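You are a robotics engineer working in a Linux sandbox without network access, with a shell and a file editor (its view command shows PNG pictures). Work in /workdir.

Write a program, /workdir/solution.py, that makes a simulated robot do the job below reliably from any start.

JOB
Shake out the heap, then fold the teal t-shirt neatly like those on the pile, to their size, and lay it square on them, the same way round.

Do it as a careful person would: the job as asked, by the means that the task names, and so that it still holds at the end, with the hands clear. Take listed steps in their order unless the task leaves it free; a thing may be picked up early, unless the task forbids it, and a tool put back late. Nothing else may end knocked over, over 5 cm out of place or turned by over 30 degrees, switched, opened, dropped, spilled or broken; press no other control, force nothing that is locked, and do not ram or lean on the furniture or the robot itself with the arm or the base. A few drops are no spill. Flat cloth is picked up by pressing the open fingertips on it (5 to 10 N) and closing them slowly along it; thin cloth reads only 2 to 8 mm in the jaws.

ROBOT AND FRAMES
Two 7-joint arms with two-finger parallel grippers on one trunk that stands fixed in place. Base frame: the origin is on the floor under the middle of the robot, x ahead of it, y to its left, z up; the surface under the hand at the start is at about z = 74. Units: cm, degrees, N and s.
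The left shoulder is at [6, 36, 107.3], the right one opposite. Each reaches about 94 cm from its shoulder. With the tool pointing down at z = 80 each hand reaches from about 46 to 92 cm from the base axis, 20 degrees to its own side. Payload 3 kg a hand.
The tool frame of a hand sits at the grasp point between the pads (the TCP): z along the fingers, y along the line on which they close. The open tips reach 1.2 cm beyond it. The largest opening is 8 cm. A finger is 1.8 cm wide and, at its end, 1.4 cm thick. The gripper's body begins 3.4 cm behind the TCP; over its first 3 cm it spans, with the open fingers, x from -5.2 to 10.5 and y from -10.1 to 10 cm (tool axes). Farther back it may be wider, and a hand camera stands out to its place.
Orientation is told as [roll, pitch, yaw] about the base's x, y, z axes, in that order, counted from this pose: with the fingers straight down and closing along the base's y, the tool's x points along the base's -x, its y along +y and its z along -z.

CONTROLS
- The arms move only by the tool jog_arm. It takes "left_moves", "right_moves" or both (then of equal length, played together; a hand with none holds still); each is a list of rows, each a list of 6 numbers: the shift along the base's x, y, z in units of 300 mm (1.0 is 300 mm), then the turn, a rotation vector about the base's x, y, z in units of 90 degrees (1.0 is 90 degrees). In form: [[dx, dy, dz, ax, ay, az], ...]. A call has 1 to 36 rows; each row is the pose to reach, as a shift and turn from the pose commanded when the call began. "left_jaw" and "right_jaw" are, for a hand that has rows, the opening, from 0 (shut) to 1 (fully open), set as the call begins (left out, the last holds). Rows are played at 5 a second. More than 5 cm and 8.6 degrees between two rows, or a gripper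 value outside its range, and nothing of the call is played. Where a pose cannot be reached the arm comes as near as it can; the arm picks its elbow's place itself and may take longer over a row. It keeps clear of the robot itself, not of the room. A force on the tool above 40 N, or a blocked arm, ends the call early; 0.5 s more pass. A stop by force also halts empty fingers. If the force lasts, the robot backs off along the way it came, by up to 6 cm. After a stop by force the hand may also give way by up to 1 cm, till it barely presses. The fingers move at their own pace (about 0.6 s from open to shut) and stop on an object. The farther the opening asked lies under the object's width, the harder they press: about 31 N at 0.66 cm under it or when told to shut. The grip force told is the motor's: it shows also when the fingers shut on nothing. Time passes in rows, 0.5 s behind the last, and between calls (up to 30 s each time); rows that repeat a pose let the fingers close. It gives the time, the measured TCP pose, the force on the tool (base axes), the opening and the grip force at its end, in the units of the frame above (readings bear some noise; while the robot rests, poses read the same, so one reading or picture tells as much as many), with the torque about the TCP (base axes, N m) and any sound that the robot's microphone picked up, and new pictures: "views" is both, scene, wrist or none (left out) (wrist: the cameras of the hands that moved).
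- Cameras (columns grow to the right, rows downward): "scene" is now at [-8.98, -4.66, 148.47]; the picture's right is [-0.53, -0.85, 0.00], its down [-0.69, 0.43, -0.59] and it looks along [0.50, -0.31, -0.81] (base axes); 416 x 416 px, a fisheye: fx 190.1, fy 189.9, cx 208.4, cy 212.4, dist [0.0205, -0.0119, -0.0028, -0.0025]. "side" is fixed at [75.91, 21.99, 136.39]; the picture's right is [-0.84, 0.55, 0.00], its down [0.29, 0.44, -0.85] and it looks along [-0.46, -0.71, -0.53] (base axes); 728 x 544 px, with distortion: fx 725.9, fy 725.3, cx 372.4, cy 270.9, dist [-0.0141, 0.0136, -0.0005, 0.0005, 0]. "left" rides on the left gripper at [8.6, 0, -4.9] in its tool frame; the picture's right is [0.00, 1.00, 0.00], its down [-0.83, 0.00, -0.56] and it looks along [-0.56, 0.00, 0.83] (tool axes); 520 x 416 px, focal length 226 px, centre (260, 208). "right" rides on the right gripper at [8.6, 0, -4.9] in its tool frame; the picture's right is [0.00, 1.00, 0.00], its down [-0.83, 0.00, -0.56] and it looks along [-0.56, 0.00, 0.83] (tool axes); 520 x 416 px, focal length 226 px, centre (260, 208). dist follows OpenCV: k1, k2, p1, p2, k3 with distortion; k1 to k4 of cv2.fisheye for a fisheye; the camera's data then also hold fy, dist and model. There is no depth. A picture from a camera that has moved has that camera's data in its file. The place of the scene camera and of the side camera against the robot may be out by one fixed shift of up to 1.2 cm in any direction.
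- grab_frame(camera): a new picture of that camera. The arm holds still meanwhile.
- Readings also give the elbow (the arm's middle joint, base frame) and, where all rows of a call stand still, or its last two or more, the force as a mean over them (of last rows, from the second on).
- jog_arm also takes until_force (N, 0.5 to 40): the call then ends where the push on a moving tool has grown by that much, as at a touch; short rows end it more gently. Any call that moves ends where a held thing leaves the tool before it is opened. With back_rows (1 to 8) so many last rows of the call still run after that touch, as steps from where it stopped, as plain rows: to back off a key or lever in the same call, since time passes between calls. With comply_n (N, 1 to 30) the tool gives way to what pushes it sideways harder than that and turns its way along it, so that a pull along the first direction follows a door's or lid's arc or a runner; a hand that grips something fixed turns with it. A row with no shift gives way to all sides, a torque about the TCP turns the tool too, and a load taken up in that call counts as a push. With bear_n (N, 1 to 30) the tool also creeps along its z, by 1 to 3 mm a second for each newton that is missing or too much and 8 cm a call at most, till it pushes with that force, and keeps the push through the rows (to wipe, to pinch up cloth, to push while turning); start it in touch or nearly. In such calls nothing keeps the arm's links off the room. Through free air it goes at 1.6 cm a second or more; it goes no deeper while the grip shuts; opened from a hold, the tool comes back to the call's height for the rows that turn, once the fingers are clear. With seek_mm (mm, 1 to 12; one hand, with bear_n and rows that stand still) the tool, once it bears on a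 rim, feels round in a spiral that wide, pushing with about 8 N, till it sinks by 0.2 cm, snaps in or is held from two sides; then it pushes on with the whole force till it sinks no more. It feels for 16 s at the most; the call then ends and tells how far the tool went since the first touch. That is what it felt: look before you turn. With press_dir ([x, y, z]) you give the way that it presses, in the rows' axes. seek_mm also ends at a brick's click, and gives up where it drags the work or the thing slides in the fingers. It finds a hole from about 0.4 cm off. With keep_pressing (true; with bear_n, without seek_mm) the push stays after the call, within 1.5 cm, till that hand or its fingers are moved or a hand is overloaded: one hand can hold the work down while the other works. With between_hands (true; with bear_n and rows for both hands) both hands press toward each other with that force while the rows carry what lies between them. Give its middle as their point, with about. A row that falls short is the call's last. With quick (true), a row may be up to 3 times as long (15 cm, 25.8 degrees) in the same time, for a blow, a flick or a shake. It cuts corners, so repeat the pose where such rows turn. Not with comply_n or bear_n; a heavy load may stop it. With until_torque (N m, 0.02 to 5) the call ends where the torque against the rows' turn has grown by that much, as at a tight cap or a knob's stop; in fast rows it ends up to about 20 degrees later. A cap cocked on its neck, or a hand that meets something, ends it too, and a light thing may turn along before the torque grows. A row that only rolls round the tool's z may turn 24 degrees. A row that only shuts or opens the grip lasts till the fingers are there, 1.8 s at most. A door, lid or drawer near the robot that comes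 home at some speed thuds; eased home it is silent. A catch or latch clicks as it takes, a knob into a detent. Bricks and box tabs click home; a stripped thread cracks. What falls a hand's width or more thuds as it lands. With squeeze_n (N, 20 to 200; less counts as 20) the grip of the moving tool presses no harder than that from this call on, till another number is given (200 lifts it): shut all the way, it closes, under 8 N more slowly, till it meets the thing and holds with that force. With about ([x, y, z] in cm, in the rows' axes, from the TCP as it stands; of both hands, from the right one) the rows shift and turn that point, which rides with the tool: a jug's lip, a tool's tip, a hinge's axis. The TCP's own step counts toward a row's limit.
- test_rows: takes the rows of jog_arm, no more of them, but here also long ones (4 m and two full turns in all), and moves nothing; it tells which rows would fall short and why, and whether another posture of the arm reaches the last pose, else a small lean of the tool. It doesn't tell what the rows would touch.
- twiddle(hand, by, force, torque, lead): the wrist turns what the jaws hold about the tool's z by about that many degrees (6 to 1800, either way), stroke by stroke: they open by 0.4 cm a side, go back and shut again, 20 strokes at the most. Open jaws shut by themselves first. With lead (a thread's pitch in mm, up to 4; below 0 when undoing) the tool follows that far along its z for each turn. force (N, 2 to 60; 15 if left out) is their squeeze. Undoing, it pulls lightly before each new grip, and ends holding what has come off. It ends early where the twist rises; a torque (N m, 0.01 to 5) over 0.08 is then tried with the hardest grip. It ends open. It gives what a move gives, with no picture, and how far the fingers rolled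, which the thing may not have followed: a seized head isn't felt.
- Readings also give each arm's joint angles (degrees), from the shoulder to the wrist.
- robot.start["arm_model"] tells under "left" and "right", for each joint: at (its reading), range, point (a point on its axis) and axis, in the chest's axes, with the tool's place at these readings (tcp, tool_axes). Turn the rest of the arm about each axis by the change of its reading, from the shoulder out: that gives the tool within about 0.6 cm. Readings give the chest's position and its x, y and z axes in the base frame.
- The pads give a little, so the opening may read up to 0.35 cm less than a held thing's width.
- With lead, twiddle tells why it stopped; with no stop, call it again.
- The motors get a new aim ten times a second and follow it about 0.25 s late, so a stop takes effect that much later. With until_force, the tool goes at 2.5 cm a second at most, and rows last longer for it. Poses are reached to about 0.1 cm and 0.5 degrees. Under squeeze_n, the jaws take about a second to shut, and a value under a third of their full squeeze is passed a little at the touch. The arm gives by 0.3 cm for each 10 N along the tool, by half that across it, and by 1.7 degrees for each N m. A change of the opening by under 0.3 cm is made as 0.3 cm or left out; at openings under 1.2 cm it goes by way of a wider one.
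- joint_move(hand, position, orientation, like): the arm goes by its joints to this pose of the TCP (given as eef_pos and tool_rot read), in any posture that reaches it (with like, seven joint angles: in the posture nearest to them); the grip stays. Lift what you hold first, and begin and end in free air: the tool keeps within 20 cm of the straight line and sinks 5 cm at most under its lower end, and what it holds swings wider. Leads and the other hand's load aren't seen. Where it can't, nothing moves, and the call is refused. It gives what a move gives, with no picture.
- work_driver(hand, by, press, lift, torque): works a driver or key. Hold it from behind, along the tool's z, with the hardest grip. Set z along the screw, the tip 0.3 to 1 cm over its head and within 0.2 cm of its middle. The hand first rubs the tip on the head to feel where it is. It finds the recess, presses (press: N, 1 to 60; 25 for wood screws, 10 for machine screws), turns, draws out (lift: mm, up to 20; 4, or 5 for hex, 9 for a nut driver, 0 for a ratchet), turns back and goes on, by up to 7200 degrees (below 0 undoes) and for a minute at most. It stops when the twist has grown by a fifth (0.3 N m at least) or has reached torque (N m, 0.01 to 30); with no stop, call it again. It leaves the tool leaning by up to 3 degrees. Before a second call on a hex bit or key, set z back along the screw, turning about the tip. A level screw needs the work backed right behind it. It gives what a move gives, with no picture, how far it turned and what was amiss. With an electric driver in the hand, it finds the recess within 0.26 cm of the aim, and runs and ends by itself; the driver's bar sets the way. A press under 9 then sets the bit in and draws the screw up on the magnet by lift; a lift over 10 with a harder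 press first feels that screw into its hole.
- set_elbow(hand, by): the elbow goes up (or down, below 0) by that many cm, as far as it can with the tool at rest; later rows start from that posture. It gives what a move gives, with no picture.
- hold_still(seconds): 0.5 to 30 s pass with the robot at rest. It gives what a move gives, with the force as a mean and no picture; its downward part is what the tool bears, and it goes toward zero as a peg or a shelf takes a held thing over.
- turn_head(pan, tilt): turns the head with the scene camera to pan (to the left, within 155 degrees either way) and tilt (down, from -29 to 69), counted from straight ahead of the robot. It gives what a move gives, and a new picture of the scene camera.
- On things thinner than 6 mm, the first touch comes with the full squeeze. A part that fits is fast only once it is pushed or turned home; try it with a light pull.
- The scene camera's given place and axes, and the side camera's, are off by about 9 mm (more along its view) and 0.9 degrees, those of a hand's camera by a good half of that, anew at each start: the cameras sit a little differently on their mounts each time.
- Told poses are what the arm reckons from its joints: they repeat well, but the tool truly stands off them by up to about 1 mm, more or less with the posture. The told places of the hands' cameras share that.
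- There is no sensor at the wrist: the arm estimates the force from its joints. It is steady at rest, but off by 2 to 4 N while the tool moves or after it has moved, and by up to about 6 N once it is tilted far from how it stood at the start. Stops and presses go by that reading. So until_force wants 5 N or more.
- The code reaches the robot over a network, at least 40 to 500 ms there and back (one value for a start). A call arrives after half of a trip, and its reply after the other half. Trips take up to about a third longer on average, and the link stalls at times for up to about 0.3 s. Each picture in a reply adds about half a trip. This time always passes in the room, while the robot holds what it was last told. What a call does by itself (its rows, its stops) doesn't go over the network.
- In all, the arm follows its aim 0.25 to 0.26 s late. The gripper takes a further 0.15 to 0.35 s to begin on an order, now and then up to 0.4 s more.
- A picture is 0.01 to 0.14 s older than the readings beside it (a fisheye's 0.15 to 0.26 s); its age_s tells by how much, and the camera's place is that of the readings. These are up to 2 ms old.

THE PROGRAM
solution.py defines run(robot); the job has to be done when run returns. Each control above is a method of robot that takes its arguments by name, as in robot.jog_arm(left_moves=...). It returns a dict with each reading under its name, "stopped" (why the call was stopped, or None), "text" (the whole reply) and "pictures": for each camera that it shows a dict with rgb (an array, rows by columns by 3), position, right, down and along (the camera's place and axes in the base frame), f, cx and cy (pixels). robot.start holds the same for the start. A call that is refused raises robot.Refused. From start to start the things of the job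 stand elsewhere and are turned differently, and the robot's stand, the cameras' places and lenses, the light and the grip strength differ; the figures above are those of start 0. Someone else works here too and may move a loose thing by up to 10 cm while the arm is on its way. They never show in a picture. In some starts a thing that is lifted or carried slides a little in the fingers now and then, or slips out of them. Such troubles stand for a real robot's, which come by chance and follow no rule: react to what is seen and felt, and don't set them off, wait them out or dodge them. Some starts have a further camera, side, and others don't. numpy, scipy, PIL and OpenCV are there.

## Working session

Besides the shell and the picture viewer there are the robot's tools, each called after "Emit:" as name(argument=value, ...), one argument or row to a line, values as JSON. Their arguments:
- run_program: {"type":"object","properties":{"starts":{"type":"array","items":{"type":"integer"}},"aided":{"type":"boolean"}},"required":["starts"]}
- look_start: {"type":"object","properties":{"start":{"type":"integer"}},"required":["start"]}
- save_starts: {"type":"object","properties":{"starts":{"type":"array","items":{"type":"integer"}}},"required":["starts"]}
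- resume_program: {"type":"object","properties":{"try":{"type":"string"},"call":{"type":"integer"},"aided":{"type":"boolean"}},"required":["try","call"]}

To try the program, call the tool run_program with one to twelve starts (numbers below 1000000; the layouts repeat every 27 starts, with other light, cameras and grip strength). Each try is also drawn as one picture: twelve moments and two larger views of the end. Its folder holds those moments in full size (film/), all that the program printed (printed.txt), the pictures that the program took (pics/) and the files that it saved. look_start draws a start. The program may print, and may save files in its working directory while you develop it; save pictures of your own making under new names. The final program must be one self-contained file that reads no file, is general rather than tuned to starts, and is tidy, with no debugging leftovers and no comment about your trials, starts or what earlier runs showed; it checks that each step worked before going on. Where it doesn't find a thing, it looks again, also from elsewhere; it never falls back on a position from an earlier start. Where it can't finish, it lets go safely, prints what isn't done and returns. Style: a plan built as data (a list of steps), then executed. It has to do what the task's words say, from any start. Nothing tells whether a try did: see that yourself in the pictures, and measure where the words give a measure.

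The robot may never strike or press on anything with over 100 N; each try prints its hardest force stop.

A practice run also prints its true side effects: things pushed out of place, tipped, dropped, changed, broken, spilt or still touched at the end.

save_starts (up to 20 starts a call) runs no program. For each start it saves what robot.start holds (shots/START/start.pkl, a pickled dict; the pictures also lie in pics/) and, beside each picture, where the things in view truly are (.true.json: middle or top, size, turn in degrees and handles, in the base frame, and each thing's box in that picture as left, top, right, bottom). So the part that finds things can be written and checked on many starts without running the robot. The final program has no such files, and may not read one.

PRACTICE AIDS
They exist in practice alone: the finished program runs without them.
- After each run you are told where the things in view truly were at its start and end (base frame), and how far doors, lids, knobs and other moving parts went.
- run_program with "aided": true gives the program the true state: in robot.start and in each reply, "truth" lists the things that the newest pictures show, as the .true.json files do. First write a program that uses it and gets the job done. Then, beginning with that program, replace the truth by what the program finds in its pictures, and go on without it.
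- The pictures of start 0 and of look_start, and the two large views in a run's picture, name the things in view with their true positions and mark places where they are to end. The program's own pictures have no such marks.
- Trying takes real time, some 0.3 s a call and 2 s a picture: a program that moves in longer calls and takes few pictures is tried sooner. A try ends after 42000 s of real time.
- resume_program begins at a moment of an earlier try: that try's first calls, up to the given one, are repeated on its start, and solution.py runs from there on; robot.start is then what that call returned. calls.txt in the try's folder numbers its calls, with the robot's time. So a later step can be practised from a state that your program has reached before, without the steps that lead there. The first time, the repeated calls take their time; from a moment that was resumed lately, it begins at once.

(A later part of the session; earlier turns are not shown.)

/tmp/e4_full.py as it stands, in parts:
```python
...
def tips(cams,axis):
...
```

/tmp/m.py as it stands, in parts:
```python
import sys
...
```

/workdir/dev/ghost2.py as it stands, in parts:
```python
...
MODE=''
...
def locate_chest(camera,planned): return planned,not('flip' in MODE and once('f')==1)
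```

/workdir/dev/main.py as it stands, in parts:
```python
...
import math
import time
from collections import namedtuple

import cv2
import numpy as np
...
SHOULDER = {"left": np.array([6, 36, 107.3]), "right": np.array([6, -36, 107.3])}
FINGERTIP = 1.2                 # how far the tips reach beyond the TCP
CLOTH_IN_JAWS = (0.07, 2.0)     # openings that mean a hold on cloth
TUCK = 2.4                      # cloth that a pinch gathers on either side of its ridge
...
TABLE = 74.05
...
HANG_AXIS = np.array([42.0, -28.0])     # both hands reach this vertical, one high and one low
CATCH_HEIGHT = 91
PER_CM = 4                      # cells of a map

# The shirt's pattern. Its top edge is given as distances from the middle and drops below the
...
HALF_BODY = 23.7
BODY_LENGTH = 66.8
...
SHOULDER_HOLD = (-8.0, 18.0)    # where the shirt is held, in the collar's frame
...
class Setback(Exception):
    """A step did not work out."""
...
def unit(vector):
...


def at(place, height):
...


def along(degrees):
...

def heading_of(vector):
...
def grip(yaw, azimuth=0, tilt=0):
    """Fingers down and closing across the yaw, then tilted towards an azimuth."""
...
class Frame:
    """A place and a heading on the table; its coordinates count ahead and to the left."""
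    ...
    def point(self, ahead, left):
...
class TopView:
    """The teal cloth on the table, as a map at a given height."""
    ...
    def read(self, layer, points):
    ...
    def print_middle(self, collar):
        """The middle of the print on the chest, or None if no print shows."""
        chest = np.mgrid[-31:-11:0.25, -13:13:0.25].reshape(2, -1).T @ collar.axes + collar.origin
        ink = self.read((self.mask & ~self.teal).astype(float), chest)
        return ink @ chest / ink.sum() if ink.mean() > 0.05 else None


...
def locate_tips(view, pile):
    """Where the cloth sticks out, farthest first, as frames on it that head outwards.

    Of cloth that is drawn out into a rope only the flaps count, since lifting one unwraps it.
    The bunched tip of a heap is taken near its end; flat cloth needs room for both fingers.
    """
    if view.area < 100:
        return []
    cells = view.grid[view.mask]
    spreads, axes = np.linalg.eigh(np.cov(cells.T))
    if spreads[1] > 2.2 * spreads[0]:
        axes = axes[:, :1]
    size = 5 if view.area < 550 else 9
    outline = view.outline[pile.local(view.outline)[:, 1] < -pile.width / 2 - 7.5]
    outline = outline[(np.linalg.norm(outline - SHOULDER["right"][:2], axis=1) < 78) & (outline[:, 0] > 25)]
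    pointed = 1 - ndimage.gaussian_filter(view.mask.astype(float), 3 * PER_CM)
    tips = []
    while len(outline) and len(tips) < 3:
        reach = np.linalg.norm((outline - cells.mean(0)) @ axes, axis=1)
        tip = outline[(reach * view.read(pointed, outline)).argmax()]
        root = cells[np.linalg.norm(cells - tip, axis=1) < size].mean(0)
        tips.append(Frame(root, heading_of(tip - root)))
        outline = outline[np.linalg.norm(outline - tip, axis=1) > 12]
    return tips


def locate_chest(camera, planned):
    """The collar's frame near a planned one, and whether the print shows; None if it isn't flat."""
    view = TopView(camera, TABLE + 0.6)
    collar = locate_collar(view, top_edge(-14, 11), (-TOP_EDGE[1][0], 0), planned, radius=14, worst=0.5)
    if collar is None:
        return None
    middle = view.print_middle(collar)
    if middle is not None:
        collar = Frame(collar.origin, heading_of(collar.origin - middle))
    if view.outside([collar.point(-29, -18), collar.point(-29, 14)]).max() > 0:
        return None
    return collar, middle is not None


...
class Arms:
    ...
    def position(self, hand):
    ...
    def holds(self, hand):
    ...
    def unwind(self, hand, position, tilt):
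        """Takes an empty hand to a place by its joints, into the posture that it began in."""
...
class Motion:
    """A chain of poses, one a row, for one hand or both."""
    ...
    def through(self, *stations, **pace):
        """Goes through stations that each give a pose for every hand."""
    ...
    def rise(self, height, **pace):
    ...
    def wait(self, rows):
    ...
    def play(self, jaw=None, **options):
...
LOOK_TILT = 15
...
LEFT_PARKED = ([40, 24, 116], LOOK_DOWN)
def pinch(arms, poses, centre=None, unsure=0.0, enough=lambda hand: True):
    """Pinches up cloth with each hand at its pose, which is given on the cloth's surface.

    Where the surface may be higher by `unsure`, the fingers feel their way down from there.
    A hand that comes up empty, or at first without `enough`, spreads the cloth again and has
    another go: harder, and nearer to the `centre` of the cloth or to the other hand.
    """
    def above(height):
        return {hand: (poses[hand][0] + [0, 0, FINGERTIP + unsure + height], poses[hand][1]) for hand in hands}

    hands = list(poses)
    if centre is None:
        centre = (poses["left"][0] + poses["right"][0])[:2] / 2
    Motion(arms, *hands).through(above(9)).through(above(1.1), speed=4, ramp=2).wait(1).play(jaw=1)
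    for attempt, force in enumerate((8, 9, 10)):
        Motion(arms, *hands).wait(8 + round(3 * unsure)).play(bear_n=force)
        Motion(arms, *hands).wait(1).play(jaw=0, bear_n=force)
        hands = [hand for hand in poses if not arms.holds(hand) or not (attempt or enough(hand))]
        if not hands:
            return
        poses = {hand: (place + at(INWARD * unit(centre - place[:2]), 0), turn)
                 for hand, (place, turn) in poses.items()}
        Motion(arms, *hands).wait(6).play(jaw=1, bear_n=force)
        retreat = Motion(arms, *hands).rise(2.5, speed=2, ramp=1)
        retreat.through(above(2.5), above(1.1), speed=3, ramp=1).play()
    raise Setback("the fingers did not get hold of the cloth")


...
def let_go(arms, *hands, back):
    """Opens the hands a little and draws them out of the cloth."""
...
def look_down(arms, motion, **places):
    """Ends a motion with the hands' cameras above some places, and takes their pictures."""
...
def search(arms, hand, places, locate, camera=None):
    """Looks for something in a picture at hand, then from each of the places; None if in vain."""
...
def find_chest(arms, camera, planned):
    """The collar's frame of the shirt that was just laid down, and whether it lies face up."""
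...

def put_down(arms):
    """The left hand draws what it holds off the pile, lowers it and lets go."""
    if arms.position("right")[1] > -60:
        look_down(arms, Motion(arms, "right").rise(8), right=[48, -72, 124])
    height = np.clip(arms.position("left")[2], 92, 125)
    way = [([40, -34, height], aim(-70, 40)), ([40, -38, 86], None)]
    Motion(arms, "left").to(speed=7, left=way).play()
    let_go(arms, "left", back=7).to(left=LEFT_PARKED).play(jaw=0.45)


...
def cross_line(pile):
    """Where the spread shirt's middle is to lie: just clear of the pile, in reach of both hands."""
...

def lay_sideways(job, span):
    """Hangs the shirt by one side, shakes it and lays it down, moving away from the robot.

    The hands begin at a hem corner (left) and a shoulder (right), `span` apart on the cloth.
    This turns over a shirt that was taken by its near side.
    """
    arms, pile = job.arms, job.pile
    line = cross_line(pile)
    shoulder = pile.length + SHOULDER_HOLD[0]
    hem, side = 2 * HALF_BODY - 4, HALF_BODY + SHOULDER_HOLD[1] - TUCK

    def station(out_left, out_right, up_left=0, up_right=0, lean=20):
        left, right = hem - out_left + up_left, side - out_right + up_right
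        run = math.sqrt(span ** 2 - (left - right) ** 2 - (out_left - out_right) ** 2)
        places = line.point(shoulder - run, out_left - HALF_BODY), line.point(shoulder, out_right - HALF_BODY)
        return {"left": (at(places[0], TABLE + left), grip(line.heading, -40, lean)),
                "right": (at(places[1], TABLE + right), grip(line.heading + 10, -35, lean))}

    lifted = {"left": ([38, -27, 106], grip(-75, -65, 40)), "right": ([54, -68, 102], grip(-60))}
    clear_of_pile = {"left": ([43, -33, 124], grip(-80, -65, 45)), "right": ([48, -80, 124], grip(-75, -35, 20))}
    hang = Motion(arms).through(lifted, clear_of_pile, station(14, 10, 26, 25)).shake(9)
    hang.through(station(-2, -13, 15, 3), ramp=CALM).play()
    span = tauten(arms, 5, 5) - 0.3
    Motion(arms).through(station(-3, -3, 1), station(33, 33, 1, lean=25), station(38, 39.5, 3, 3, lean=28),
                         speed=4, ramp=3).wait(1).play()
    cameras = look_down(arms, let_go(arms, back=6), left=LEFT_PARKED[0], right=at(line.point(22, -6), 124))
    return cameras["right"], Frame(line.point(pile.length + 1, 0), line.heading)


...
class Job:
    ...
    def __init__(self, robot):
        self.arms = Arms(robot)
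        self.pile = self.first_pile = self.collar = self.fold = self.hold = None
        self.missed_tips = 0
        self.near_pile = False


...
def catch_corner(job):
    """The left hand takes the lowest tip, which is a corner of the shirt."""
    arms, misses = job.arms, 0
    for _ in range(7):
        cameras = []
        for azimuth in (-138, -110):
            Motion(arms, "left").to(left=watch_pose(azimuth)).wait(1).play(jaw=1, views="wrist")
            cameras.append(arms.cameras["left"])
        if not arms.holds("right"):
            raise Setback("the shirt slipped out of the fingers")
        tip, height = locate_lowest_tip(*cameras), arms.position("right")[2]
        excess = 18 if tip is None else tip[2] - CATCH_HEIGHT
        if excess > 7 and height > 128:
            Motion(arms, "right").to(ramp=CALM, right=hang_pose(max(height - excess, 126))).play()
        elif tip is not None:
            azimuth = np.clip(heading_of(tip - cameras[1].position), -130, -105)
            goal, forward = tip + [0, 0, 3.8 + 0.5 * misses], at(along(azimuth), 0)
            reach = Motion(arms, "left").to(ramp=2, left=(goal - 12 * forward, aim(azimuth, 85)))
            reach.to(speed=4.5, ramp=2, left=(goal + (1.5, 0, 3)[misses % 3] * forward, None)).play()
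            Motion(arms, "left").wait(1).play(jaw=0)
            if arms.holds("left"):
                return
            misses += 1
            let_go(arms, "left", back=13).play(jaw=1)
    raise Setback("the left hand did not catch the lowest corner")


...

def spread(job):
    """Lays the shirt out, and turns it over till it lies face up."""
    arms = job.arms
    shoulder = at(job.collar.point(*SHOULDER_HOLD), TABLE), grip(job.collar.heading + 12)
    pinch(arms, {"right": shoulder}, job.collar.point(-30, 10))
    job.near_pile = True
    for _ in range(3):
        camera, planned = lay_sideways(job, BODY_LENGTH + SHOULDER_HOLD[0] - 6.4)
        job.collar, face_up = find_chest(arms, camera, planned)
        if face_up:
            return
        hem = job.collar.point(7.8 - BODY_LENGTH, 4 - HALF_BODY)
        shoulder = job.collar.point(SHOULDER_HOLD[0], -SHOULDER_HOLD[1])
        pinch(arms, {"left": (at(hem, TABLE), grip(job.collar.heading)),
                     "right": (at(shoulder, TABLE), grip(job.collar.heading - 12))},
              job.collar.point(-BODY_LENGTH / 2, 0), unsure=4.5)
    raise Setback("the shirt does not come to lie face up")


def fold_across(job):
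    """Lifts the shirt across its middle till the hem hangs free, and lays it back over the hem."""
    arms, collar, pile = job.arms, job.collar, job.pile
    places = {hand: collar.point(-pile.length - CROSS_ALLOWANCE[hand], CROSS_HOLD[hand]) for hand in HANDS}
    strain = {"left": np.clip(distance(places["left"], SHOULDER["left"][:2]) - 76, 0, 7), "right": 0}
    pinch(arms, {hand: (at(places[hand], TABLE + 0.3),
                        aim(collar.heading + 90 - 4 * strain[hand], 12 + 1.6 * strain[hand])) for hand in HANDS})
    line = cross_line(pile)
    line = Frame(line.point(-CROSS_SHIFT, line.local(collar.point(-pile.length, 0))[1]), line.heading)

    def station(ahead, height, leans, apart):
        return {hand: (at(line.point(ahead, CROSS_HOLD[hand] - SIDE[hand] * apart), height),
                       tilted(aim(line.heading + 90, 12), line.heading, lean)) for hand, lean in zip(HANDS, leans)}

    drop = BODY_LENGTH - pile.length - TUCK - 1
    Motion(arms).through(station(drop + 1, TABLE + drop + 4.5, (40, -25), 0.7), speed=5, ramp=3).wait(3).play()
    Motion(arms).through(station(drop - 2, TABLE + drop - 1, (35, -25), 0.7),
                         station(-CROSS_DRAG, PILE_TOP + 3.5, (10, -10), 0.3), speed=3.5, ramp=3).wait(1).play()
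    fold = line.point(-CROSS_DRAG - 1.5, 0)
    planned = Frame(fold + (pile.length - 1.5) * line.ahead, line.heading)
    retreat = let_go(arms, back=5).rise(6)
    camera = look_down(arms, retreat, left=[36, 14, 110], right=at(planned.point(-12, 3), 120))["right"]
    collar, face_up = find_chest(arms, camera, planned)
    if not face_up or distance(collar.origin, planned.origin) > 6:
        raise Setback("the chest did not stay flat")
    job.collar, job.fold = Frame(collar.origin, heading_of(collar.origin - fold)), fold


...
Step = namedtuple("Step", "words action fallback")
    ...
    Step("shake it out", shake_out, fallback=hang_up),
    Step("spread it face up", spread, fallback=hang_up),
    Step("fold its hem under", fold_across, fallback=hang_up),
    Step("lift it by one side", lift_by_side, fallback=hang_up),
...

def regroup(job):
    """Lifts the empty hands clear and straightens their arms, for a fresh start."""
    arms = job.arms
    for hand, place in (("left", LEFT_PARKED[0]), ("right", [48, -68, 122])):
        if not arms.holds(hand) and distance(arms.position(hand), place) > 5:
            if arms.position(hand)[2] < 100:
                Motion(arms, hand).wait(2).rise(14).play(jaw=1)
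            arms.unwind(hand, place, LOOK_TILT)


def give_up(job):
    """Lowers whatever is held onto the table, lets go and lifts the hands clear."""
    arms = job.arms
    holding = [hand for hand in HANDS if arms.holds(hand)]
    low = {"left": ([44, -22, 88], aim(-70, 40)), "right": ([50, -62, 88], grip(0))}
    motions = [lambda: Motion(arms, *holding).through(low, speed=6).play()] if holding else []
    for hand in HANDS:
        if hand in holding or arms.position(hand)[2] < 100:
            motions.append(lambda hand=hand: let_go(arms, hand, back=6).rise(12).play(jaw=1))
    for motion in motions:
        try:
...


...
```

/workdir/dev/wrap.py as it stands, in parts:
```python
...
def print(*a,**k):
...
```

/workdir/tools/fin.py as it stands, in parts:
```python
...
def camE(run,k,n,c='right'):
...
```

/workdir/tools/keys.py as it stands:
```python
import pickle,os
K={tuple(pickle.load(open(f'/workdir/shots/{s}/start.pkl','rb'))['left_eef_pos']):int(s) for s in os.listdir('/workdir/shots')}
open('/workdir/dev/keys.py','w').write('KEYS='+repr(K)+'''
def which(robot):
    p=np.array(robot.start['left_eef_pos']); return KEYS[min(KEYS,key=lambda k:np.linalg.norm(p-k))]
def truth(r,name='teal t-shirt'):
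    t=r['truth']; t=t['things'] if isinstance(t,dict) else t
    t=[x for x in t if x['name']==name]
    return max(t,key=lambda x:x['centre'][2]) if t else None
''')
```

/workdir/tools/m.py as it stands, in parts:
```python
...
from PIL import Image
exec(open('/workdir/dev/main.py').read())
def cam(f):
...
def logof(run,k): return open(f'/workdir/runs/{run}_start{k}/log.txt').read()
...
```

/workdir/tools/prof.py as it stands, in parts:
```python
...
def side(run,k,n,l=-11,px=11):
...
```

View /tmp/n19.png

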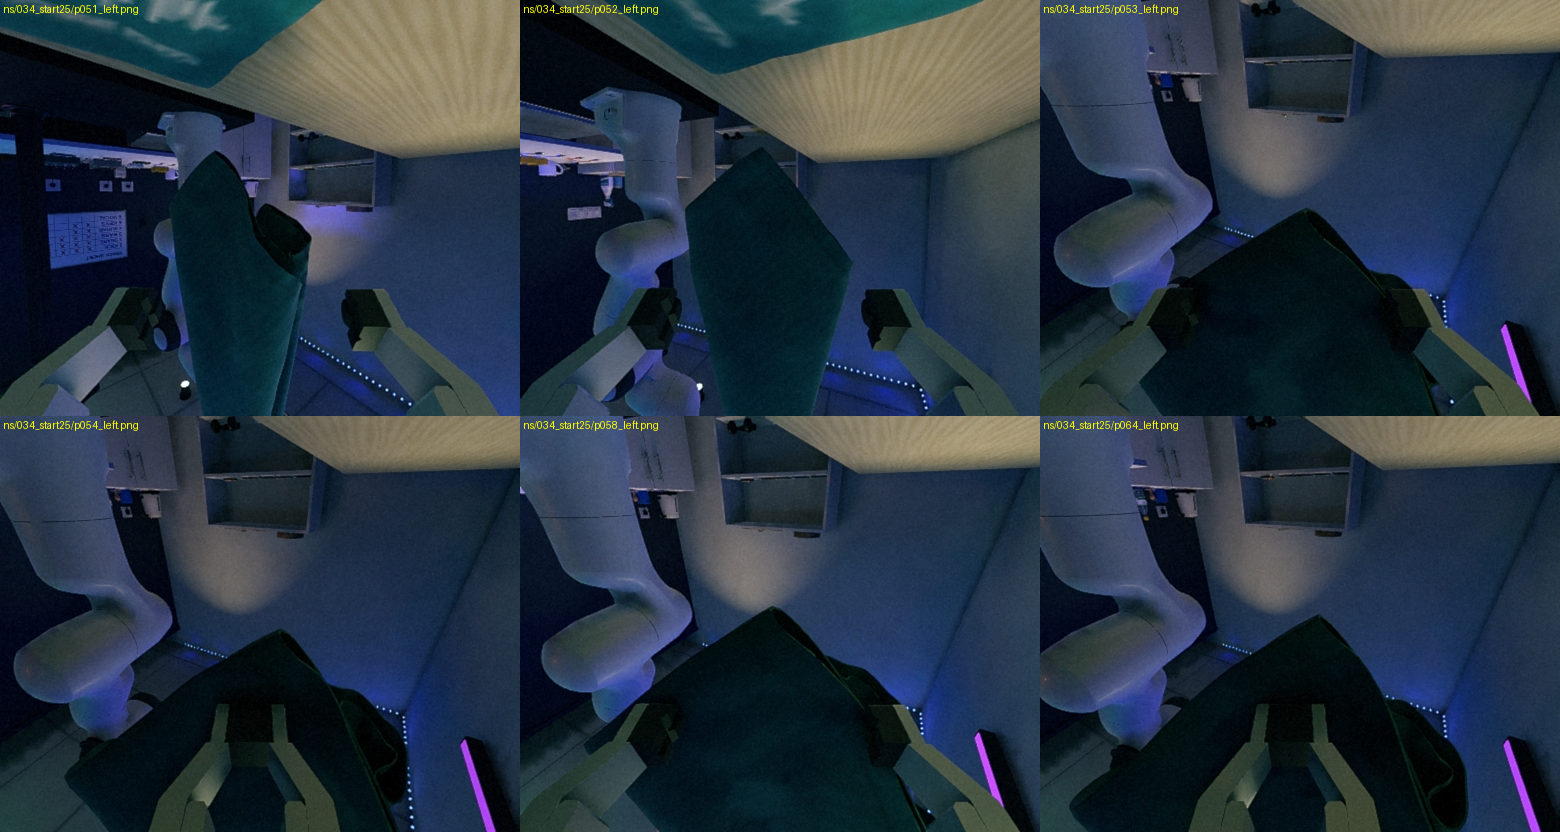

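```bash
cd /workdir; python - <<'E'
s=open('dev/main.py').read()
def rep(a,b,n=1):
    global s
    assert s.count(a)==n,(a,s.count(a)); s=s.replace(a,b)

rep('''import time
from collections import namedtuple
''','''import time
from collections import namedtuple
from contextlib import suppress
''')
rep('''FINGERTIP = 1.2                 # how far the tips reach beyond the TCP
''','''NEAREST = 29.5                  # to its shoulder that a hand stands upright on the table
FINGERTIP = 1.2                 # how far the tips reach beyond the TCP
''')
rep('''CATCH_HEIGHT = 91
''','''CATCH_HEIGHT = 91
CATCHES = [(3.8, 1.5), (2.3, 1.5), (2.3, 3.5), (4.6, 0)]    # above and beyond a hanging tip, go by go
''')
# tips
rep('''        tips.append(Frame(root, heading_of(tip - root)))
''','''        out = root - SHOULDER["right"][:2]
        tips.append(Frame(root + max(NEAREST - np.linalg.norm(out), 0) * unit(out), heading_of(tip - root)))
''')
# chest
rep('''    if middle is not None:
        collar = Frame(collar.origin, heading_of(collar.origin - middle))
''','''    heading = collar.heading if middle is None else heading_of(collar.origin - middle)
    collar = Frame(collar.origin, np.clip(heading, planned.heading - 4, planned.heading + 4))
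''')
# pinch
rep('''    def above(height):
        return {hand: (poses[hand][0] + [0, 0, FINGERTIP + unsure + height], poses[hand][1]) for hand in hands}

    hands = list(poses)
    if centre is None:
        centre = (poses["left"][0] + poses["right"][0])[:2] / 2
    Motion(arms, *hands).through(above(9)).through(above(1.1), speed=4, ramp=2).wait(1).play(jaw=1)
    for attempt, force in enumerate((8, 9, 10)):
        Motion(arms, *hands).wait(8 + round(3 * unsure)).play(bear_n=force)
''','''    def above(height):
        return {hand: (poses[hand][0] + [0, 0, FINGERTIP + height], poses[hand][1]) for hand in hands}

    hands = list(poses)
    if centre is None:
        centre = (poses["left"][0] + poses["right"][0])[:2] / 2
    Motion(arms, *hands).through(above(9)).through(above(1.1 + unsure), speed=4, ramp=2).wait(1).play(jaw=1)
    for attempt, force in enumerate((8, 9, 10)):
        for hand in hands if unsure else []:
            Motion(arms, hand).through(above(1.1), speed=0.4, ramp=1).play(until_force=8)
        Motion(arms, *hands).wait(8).play(bear_n=force)
''')
rep('''        retreat.through(above(2.5), above(1.1), speed=3, ramp=1).play()
''','''        retreat.through(above(2.5 + unsure), above(1.1 + unsure), speed=3, ramp=1).play()
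''')
# catch
rep('''            goal, forward = tip + [0, 0, 3.8 + 0.5 * misses], at(along(azimuth), 0)
''','''            above, beyond = CATCHES[misses % len(CATCHES)]
            goal, forward = tip + [0, 0, above], at(along(azimuth), 0)
''')
rep('''left=(goal + (1.5, 0, 3)[misses % 3] * forward, None)).play()''','''left=(goal + beyond * forward, None)).play()''')
# regroup moves up, spread is split
a=s.index('def regroup(job):'); b=s.index('def give_up(job):')
s=s[:a]+s[b:]
rep('''def put_down(arms):''','''def regroup(arms):
    """Lifts the empty hands clear and straightens their arms."""
    for hand, place in (("left", LEFT_PARKED[0]), ("right", [48, -68, 122])):
        if not arms.holds(hand):
            if arms.position(hand)[2] < 100:
                with suppress(Setback):
                    Motion(arms, hand).wait(2).rise(14).play(jaw=1)
            arms.unwind(hand, place, LOOK_TILT)


def put_down(arms):''')
rep("regroup(job)\n","regroup(job.arms)\n")
rep('''def lay_sideways(job, span):
    """Hangs the shirt by one side, shakes it and lays it down, moving away from the robot.

    The hands begin at a hem corner (left) and a shoulder (right), `span` apart on the cloth.
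    This turns over a shirt that was taken by its near side.
    """
    arms, pile = job.arms, job.pile
    line = cross_line(pile)
''','''def lay_sideways(job):
    """Hangs the shirt by one side, shakes it and lays it down, moving away from the robot.

    The hands begin at a hem corner (left) and a shoulder (right). This turns over a shirt that
    was taken by its near side.
    """
    arms, pile = job.arms, job.pile
    line = cross_line(pile)
    span = BODY_LENGTH + SHOULDER_HOLD[0] - 6.4
''')
rep('''    cameras = look_down(arms, let_go(arms, back=6), left=LEFT_PARKED[0], right=at(line.point(22, -6), 124))
    return cameras["right"], Frame(line.point(pile.length + 1, 0), line.heading)
''','''    camera = look_down(arms, let_go(arms, back=6), left=LEFT_PARKED[0], right=at(line.point(22, -6), 124))["right"]
    job.collar, job.face_up = find_chest(arms, camera, Frame(line.point(pile.length + 1, 0), line.heading))
''')
a=s.index('def spread(job):'); b=s.index('def fold_across(job):')
s=s[:a]+'''def spread(job):
    """Takes the shirt by the bared shoulder as well, and lays it out flat."""
    shoulder = at(job.collar.point(*SHOULDER_HOLD), TABLE), grip(job.collar.heading + 12)
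    pinch(job.arms, {"right": shoulder}, job.collar.point(-30, 10))
    job.near_pile = True
    lay_sideways(job)


def turn_face_up(job):
    """Turns the spread shirt over by its near side, unless its print already shows."""
    arms, collar = job.arms, job.collar
    if job.face_up:
        return
    hem = collar.point(7.8 - BODY_LENGTH, 4 - HALF_BODY)
    shoulder = collar.point(SHOULDER_HOLD[0], -SHOULDER_HOLD[1])
    poses = {"left": (at(hem, TABLE), grip(collar.heading)), "right": (at(shoulder, TABLE), grip(collar.heading - 12))}
    regroup(arms)
    pinch(arms, poses, collar.point(-BODY_LENGTH / 2, 0), unsure=5.5)
    lay_sideways(job)
    if not job.face_up:
        raise Setback("the print does not show")
    regroup(arms)


'''+s[b:]
rep('''    Step("spread it face up", spread, fallback=hang_up),
''','''    Step("spread it flat", spread, fallback=hang_up),
    Step("turn it face up", turn_face_up, fallback=hang_up),
''')
rep('''        self.near_pile = False
''','''        self.near_pile = self.face_up = False
''')
open('dev/main.py','w').write(s)
E
cat tools/t_reg.py; cat mk.sh; awk 'length>120' dev/main.py
```

```text
exec(open('/workdir/tools/fin.py').read().split("if __name__")[0])
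class A: pass
def fr(L,n,name):
    m=re.search(name+r"[ \[']*\(\[(.*?)\],(.*?)\)",L[L.index(f'#{n} '):]); return Frame(np.array(m[1].split(),float),float(m[2]))
for d in sorted(sum((glob.glob(f'/workdir/runs/{r}_start*') for r in sys.argv[1:]),[])):
    run,k=re.search(r'(\d+)_start(\d+)',d).groups(); k=int(k); L=logof(run,k); t=ptruth(run,k)
    P=[locate_pile(camE(run,k,n)) for n in (3,4)]; h,w,l=np.mean([(p.heading,p.width,p.length) for p in P],0)
    pile=Pile((P[0].origin+P[1].origin)/2,h,w,l); pile.motif=redness(camE(run,k,3).chart(pile.square(11),PILE_TOP))
    out=f'{run}/{k:2d} pile {np.round(t.local(pile.origin),1)} {h-t.heading:.1f} {w:.1f}x{l:.1f}'
    tips=locate_tips(TopView(camE(run,k,6),TABLE+.7,pile),pile); out+=f' tip {distance(tips[0].origin,fr(L,6,"locate_tips").origin):.1f}'
    n=calls(run,k,'look_down<shake_out')[0]; c=locate_shoulder(camE(run,k,n),pile); o=fr(L,n,'locate_collar'); out+=f' sh {distance(c.origin,o.origin):.1f}'
    for tag in ('look_down<lay_sideways','look_down<fold_across'):
        n=calls(run,k,tag)[0]; o=fr(L,n,'locate_chest'); c,up=locate_chest(camE(run,k,n),Frame(o.origin+2,-95)); out+=f' ch {np.round(o.local(c.origin),1)} {c.heading-o.heading:.1f} {int(up)}'
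    job=A(); job.arms=A(); job.first_pile=pile; job.pile=relocate_pile(camE(run,k,calls(run,k,'lift_by_side')[-1],'left'),pile); job.arms.cameras={'right':camE(run,k,calls(run,k,'look_down')[-1])}
    cl,cr=survey_top(job.arms.cameras['right'],job.pile); out+=f' | over {job.pile.overhang(cl).max():.1f} crease {cr:.1f} '
    try: inspect(job); out+='OK'
    except Setback as x: out+=str(x)
    print(out)
#!/bin/bash
cd /workdir; cat "$@" > solution.py
```

```bash
cd /workdir; sed -i 's/^class A: pass/class A: pass\ndef search(arms,hand,places,locate,camera=None): return locate(arms.cameras[hand])/' tools/t_reg.py; head -12 tools/fin.py | cut -c1-200; timeout 560 python tools/t_reg.py 031 2>&1 | cut -c1-200
```

```text
# usage: fin.py run out k...  : rectified final views in the true pile frame, with measures
exec(open('/workdir/tools/m.py').read())
def camE(run,k,n,c='right'):
    m=re.search(r'> pile Pile.*\) \[(.*?)\]',logof(run,k)); e=np.array(m[1].split(),float) if m and c=='right' else np.zeros(3)
    f=f'/workdir/runs/{run}_start{k}/p{n:03d}_{c}'; p=json.load(open(f+'.json')); p['rgb']=np.array(Image.open(f+'.png').convert('RGB')); return Camera(p,e)
def rect(c,F,z,S=26,Wd=22,px=11):
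    s,l=np.meshgrid(np.arange(S,-S,-1/px),np.arange(Wd,-Wd,-1/px),indexing='ij')
    P=F.origin+s[...,None]*F.ahead+l[...,None]*F.left
    im=c.sample(c.rgb,np.dstack([P,np.full(s.shape,z)])); im=(255*(im/max(np.percentile(im,99),1)).clip(0,1)**.75).astype(np.uint8)
    return im,(lambda s_,l_:(int((Wd-l_)*px),int((S-s_)*px)))
def final(run,k,tag='look_down<lay_on_pile',z=80,n=None):
    n=n or calls(run,k,tag)[-1]; c=camE(run,k,n); t=ptruth(run,k,-1); im,xy=rect(c,t,z); im=im.copy()
031/ 1 pile [-0.1  0.2] -0.3 27.4x35.8 tip 0.2 sh 0.2 ch [0.  0.1] 0.4 1 ch [-0.1  0.1] 0.1 1 | over 1.4 crease 0.0 OK
031/13 pile [-0.1  0. ] -0.1 27.5x35.8 tip 0.2 sh 0.1 ch [0.  0.1] 1.0 1 ch [-0.  0.] 0.4 1 | over 1.8 crease 0.1 OK
031/15 pile [-0.   0.1] -0.4 27.9x36.1 tip 0.0 sh 0.2 ch [-0.1  0.1] 0.5 1 ch [-0.1  0.1] 0.2 1 | over 1.7 crease 2.6 OK
031/17 pile [ 0. -0.] -0.5 27.0x35.2 tip 0.2 sh 3.2 ch [-0.1  0.1] -2.1 1 ch [-0.1  0.1] -0.4 1 | over 2.7 crease 4.1 the shirt overhangs the pile by 2.7 cm
031/18 pile [-0.2  0.1] 0.4 27.2x35.5 tip 0.1 sh 0.0 ch [-0.1 -0.1] -0.2 1 ch [-0.1  0.1] 0.4 1 | over 1.0 crease 0.0 OK
031/19 pile [-0.   0.2] -0.3 27.6x35.8 tip 0.2 sh 0.1 ch [-0.1  0. ] 0.7 1 ch [0.1 0. ] -0.4 1 | over 1.4 crease 0.1 OK
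031/ 2 pile [-0.   0.2] -0.5 27.4x35.7 tip 0.1 sh 0.2 ch [-0.1  0. ] 0.5 1 ch [-0.1 -0.1] -0.1 1 | over 0.1 crease 0.0 OK
031/21 pile [-0.2  0. ] -0.0 27.4x35.5 tip 0.0 sh 0.1 ch [-0.  -0.1] 0.0 1 ch [-0.1  0. ] -0.0 1 | over 1.0 crease 0.4 OK
031/23 pile [0.  0.1] -0.7 27.7x35.9 tip 0.0 sh 0.2 ch [0.  0.2] 0.4 1 ch [0.  0.2] 0.3 1 | over 3.7 crease 0.6 the shirt lies askew
031/ 4 pile [-0.1  0.1] -1.1 27.7x36.0 tip 0.2 sh 0.1 ch [-0.  -0.4] -0.8 1 ch [-0.  -0.2] -0.3 1 | over 0.8 crease 0.0 OK
031/ 7 pile [-0.  0.] -0.7 27.5x35.5 tip 0.1 sh 0.1 ch [-0.1 -0. ] 0.8 1 ch [-0.1 -0.1] -0.2 1 | over 7.3 crease 24.6 the shirt lies askew
031/ 9 pile [-0.1  0.1] -0.7 27.5x35.8 tip 0.1 sh 0.2 ch [-0.1 -0.2] -0.2 1 ch [-0. -0.] -0.0 1 | over 1.6 crease 0.0 OK
```

```bash
cd /workdir; cat > /tmp/ink.py <<'E'
exec(open('/workdir/tools/fin.py').read().split("if __name__")[0])
for k,ns in {8:[54],12:[47,54,61],14:[49,64],204:[74,85],6:[46,53],16:[25,113,124,138],208:[24,31,42],7:[24,31,38,45,104,110]}.items():
    L=logof('034',k)
    for n in ns:
        m=re.search(r"locate_chest[ \[']*\(\[(.*?)\],(.*?)\)",L[L.index(f'#{n} '):]); o=Frame(np.array(m[1].split(),float),float(m[2]))
        cam=camE('034',k,n); r=locate_chest(cam,Frame(o.origin+2,-95)); view=TopView(cam,TABLE+.6)
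        if r is None: print(k,n,None); continue
        c=r[0]; chest=np.mgrid[-31:-11:0.25,-13:13:0.25].reshape(2,-1).T@c.axes+c.origin
        print(k,n,round(o.heading,1),round(c.heading,1),r[1],view.read((view.mask&~view.teal).astype(float),chest).mean().round(3))
E
python /tmp/ink.py
```

```text
8 54 -94.0 -94.0 False 0.0
12 47 -88.7 -91.0 False 0.0
12 54 -88.3 -91.0 True 0.2
12 61 -83.5 -91.0 True 0.203
14 49 -89.6 -91.0 False 0.0
14 64 -83.6 -91.0 True 0.121
204 74 -91.3 -91.3 False 0.0
204 85 -82.7 -91.0 True 0.122
6 46 -89.2 -91.0 False 0.0
6 53 -92.1 -92.1 True 0.205
16 25 -94.0 -94.1 True 0.229
16 113 -89.7 -91.0 False 0.0
16 124 -90.3 -91.0 True 0.156
16 138 -94.6 -94.6 True 0.168
208 24 -92.8 -92.8 True 0.227
208 31 -95.3 -95.3 False 0.0
208 42 -80.1 -91.0 True 0.078
7 24 -93.2 -93.2 True 0.237
7 31 -92.6 -92.6 False 0.0
7 38 -87.6 -91.0 True 0.199
7 45 -93.7 -93.7 True 0.222
7 104 -92.1 -92.3 True 0.237
7 110 -92.5 -92.6 True 0.213
```

```bash
cd /workdir; sed -i 's/if ink.mean() > 0.05 else None/if ink.mean() > 0.03 else None/' dev/main.py; for d in runs/03[13]_start*; do grep -m2 "locate_chest" $d/log.txt | tr '\n' ' ' | sed "s|^|$d |"; echo; done | cut -c1-170; cat tools/fake2.py; cat dev/ghost2.py
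```

```text
runs/031_start1   > locate_chest ['([ 55.8 -70.7],-94.2)', True]   > locate_chest ['([ 55.6 -48.9],-94.5)', True] 
runs/031_start13   > locate_chest ['([ 56.4 -66.8],-93.3)', True]   > locate_chest ['([ 55.7 -44.8],-94.7)', True] 
runs/031_start15   > locate_chest ['([ 55.5 -74.2],-93.6)', True]   > locate_chest ['([ 56.2 -52.7],-93.6)', True] 
runs/031_start17   > locate_chest ['([ 59.8 -67.3],-88.9)', True]   > locate_chest ['([ 56.9 -46.1],-94.6)', True] 
runs/031_start18   > locate_chest ['([ 56.3 -65.6],-92.7)', True]   > locate_chest ['([ 54.6 -43.5],-96.7)', True] 
runs/031_start19   > locate_chest ['([ 55.5 -75.3],-94.3)', True]   > locate_chest ['([ 57.5 -53. ],-90.6)', True] 
runs/031_start2   > locate_chest ['([ 55.2 -71.2],-95.2)', True]   > locate_chest ['([ 55.9 -49.5],-95.7)', True] 
runs/031_start21   > locate_chest ['([ 56.8 -66.8],-91.0)', True]   > locate_chest ['([ 54.5 -43.3],-96.7)', True] 
runs/031_start23   > locate_chest ['([ 55.6 -72.3],-92.9)', True]   > locate_chest ['([ 56. -51.],-94.5)', True] 
runs/031_start4   > locate_chest ['([ 55.8 -70.4],-93.4)', True]   > locate_chest ['([ 54.7 -49. ],-96.8)', True] 
runs/031_start7   > locate_chest ['([ 55.4 -73.3],-94.3)', True]   > locate_chest ['([ 57.9 -52.3],-91.0)', True] 
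runs/031_start9   > locate_chest ['([ 55.5 -73.1],-94.2)', True]   > locate_chest ['([ 56.4 -51.8],-93.7)', True] 
runs/033_start10   > locate_chest ['([ 57.1 -67.8],-92.9)', True]   > locate_chest ['([ 56.4 -45.3],-96.3)', True] 
runs/033_start15   > locate_chest ['([ 56.5 -71.8],-93.1)', True]   > locate_chest ['([ 57.2 -50.5],-92.2)', True] 
runs/033_start17   > locate_chest ['([ 56.4 -66.7],-93.7)', True] 
runs/033_start19   > locate_chest ['([ 56.2 -73.3],-92.2)', True]   > locate_chest ['([ 57.  -51.5],-91.0)', True] 
runs/033_start20   > locate_chest ['([ 56.9 -66.3],-92.5)', True]   > locate_chest ['([ 56.6 -43.8],-94.5)', True] 

runs/033_start213   > locate_chest ['([ 56.3 -67.5],-93.3)', True]   > locate_chest ['([ 56.4 -45.3],-95.3)', True] 
runs/033_start23   > locate_chest ['([ 56.2 -71.5],-91.9)', True]   > locate_chest ['([ 56.3 -48.7],-94.1)', True] 
runs/033_start24   > locate_chest ['([ 57.1 -66.7],-93.7)', True]   > locate_chest ['([ 55.9 -46. ],-95.4)', True] 
runs/033_start5   > locate_chest ['([ 56.6 -67.1],-92.4)', True]   > locate_chest ['([ 56.9 -44.6],-94.4)', True] 
runs/033_start7   > locate_chest ['([ 55.5 -72.7],-93.6)', True]   > locate_chest ['([ 57.1 -50.1],-93.6)', True] 
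runs/033_start9   > locate_chest ['([ 55.8 -71.3],-96.9)', True]   > locate_chest ['([ 58.8 -50.3],-92.7)', True] 
import sys,os,pickle; os.makedirs('/tmp/dry',exist_ok=True); os.chdir('/tmp/dry')
k=int(sys.argv[1]); exec(open('/workdir/solution.py').read()); SAVE=False
class Fake:
    class Refused(Exception): pass
    def __init__(s,k): s.start=pickle.load(open(f'/workdir/shots/{k}/start.pkl','rb')); s.st=dict(s.start); s.st['text']=''; s.st['stopped']=None
    def pic(s,n,c):
        from PIL import Image
        f=f'/workdir/runs/023_start{k}/p{n:03d}_{c}'; p=json.load(open(f+'.json')); p['rgb']=np.array(Image.open(f+'.png')); return p
    def rep(s,views=None):
        r=dict(s.st); r['pictures']={'left':s.pic(1,'left'),'right':s.pic(3 if r['right_eef_pos'][1]>-30 else 1,'right')} if views else {}; return r
    def turn_head(s,**k): return s.rep()
    def joint_move(s,hand,position,orientation,like): s.st[hand+'_eef_pos']=position; s.st[hand+'_tool_rot']=orientation; return s.rep()
    def set_elbow(s,**k): s.st['right_elbow']=[6,-36,140]; return s.rep()
    def jog_arm(s,views=None,quick=False,**k):
        ns={len(k[h+'_moves']) for h in HANDS if h+'_moves' in k}; assert len(ns)==1 and 1<=min(ns)<=36,ns
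        for h in HANDS:
            if h+'_moves' in k:
                p0=np.array(s.st[h+'_eef_pos']); Rs=Rotation.from_euler('xyz',s.st[h+'_tool_rot'],degrees=True).as_matrix()@TOOL_DOWN; pp,RR=p0,Rs
                for m in k[h+'_moves']:
                    p=p0+30*np.array(m[:3]); R=Rotation.from_rotvec(np.array(m[3:])*np.pi/2).as_matrix()@Rs
                    assert distance(p,pp)<=(15 if quick else 5) and np.linalg.norm(turn_between(RR,R))<(25.8 if quick else 8.6),(h,p,pp,turn_between(RR,R)); pp,RR=p,R
                s.st[h+'_eef_pos']=p.round(2).tolist(); s.st[h+'_tool_rot']=Rotation.from_matrix(R@TOOL_DOWN).as_euler('xyz',degrees=True).tolist()
        s.st['t']=round(s.st['t']+.2*min(ns)+.8,1); return s.rep(views)
run(Fake(k))
# contact-free rehearsal: perception and holds are faked, paths stay above the cloth
EXTRA=False
_jog=Arms.jog; _pose=Arms.position
def _floor(p): return float(np.interp(distance(p[:2],[58,-41]),[24,30],[93,82]))
def gjog(s,rows,jaw,options):
    s.held=getattr(s,'held',{h:False for h in HANDS}); s.dz=getattr(s,'dz',{h:0 for h in HANDS})
    o={k:v for k,v in options.items() if k not in('bear_n',)}; R={}
    for h,v in rows.items(): R[h]=[(at(p,max(p[2],_floor(p))),r) for p,r in v]; s.dz[h]=0
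    _jog(s,R,None,o)
    for h,v in rows.items():
        s.dz[h]=R[h][-1][0][2]-v[-1][0][2]
        if jaw is not None: s.held[h]=jaw==0
Arms.jog=gjog
Arms.position=lambda s,h:_pose(s,h)-[0,0,getattr(s,'dz',{}).get(h,0)]
Arms.holds=lambda s,h:getattr(s,'held',{}).get(h,False)
_unwind=Arms.unwind
def _unw(s,h,*a): _unwind(s,h,*a); s.dz[h]=0
Arms.unwind=_unw
SEEN={}
def once(n): SEEN[n]=SEEN.get(n,0)+1; return SEEN[n]
MODE=''
def locate_lowest_tip(a,b): return np.array([39,-24,118. if 'high' in MODE and once('tip')==1 else 90.])
def locate_collar(view,corners,anchor,expected,radius,worst):
    if radius==22: return None if 'over' in MODE and once('d')<=2 else Frame([48,-75],-49)
    return expected
TopView.print_middle=lambda s,c:None if 'flip' in MODE and once('f')==1 else c.point(-20,0)
_tips=locate_tips
def locate_tips(view,pile): return [] if 'again' in MODE and SEEN.get('insp') else _tips(view,pile)
def HOOK(job,name):
    if name=='inspect' and 'again' in MODE and once('insp')==1: raise Setback('ghost')
_tauten=tauten
def tauten(arms,most,force):
    v=_tauten(arms,most,force); n=once('t')
    for h in HANDS:
        for i in(1,2):
            if f'slip{h[0]}{i}' in MODE and n==i: arms.held[h]=False; raise Setback('ghost slip')
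    return v
_insp=inspect
def inspect(job): pass
PLAN[:]=[s._replace(action=inspect if s.action is _insp else s.action,fallback=inspect if s.fallback is _insp else s.fallback) for s in PLAN]
def locate_chest(camera,planned): return planned,not('flip' in MODE and once('f')==1)
```

```bash
cd /workdir; sed -i 's/planned.heading - 4, planned.heading + 4/planned.heading - 5, planned.heading + 5/' dev/main.py; cat > dev/v4.py <<'E'
VARS={k:dict(MODE='flip') for k in (6,14,204,208,7,19,15,9,23)}
VARS.update({12:dict(MODE='flip again'),17:dict(MODE='flip slipr2'),2:dict(MODE='flip slipl2')})
E
./mk.sh dev/main.py dev/keys.py dev/wrap.py dev/ghost2.py dev/v4.py; python tools/fake2.py 7; grep -c '^#' /tmp/dry/log.txt; grep -E "^STEP|PRINT" /tmp/dry/log.txt | tr '\n' ' '; python tools/fake2.py 17;  grep -E "^STEP|PRINT" /tmp/dry/log.txt | tr '\n' ' '
```

```text
The shirt lies folded on the pile.
61
STEP find_pile STEP measure_pile STEP hang_up STEP catch_corner STEP shake_out STEP spread STEP turn_face_up STEP fold_across STEP lift_by_side STEP lay_on_pile STEP release STEP smooth STEP inspect PRINT The shirt lies folded on the pile. Trying to turn it face up: ghost slip.
The shirt lies folded on the pile.
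STEP find_pile STEP measure_pile STEP hang_up STEP catch_corner STEP shake_out STEP spread STEP turn_face_up PRINT Trying to turn it face up: ghost slip. STEP hang_up STEP catch_corner STEP shake_out STEP spread STEP turn_face_up STEP fold_across STEP lift_by_side STEP lay_on_pile STEP release STEP smooth STEP inspect PRINT The shirt lies folded on the pile. 
```

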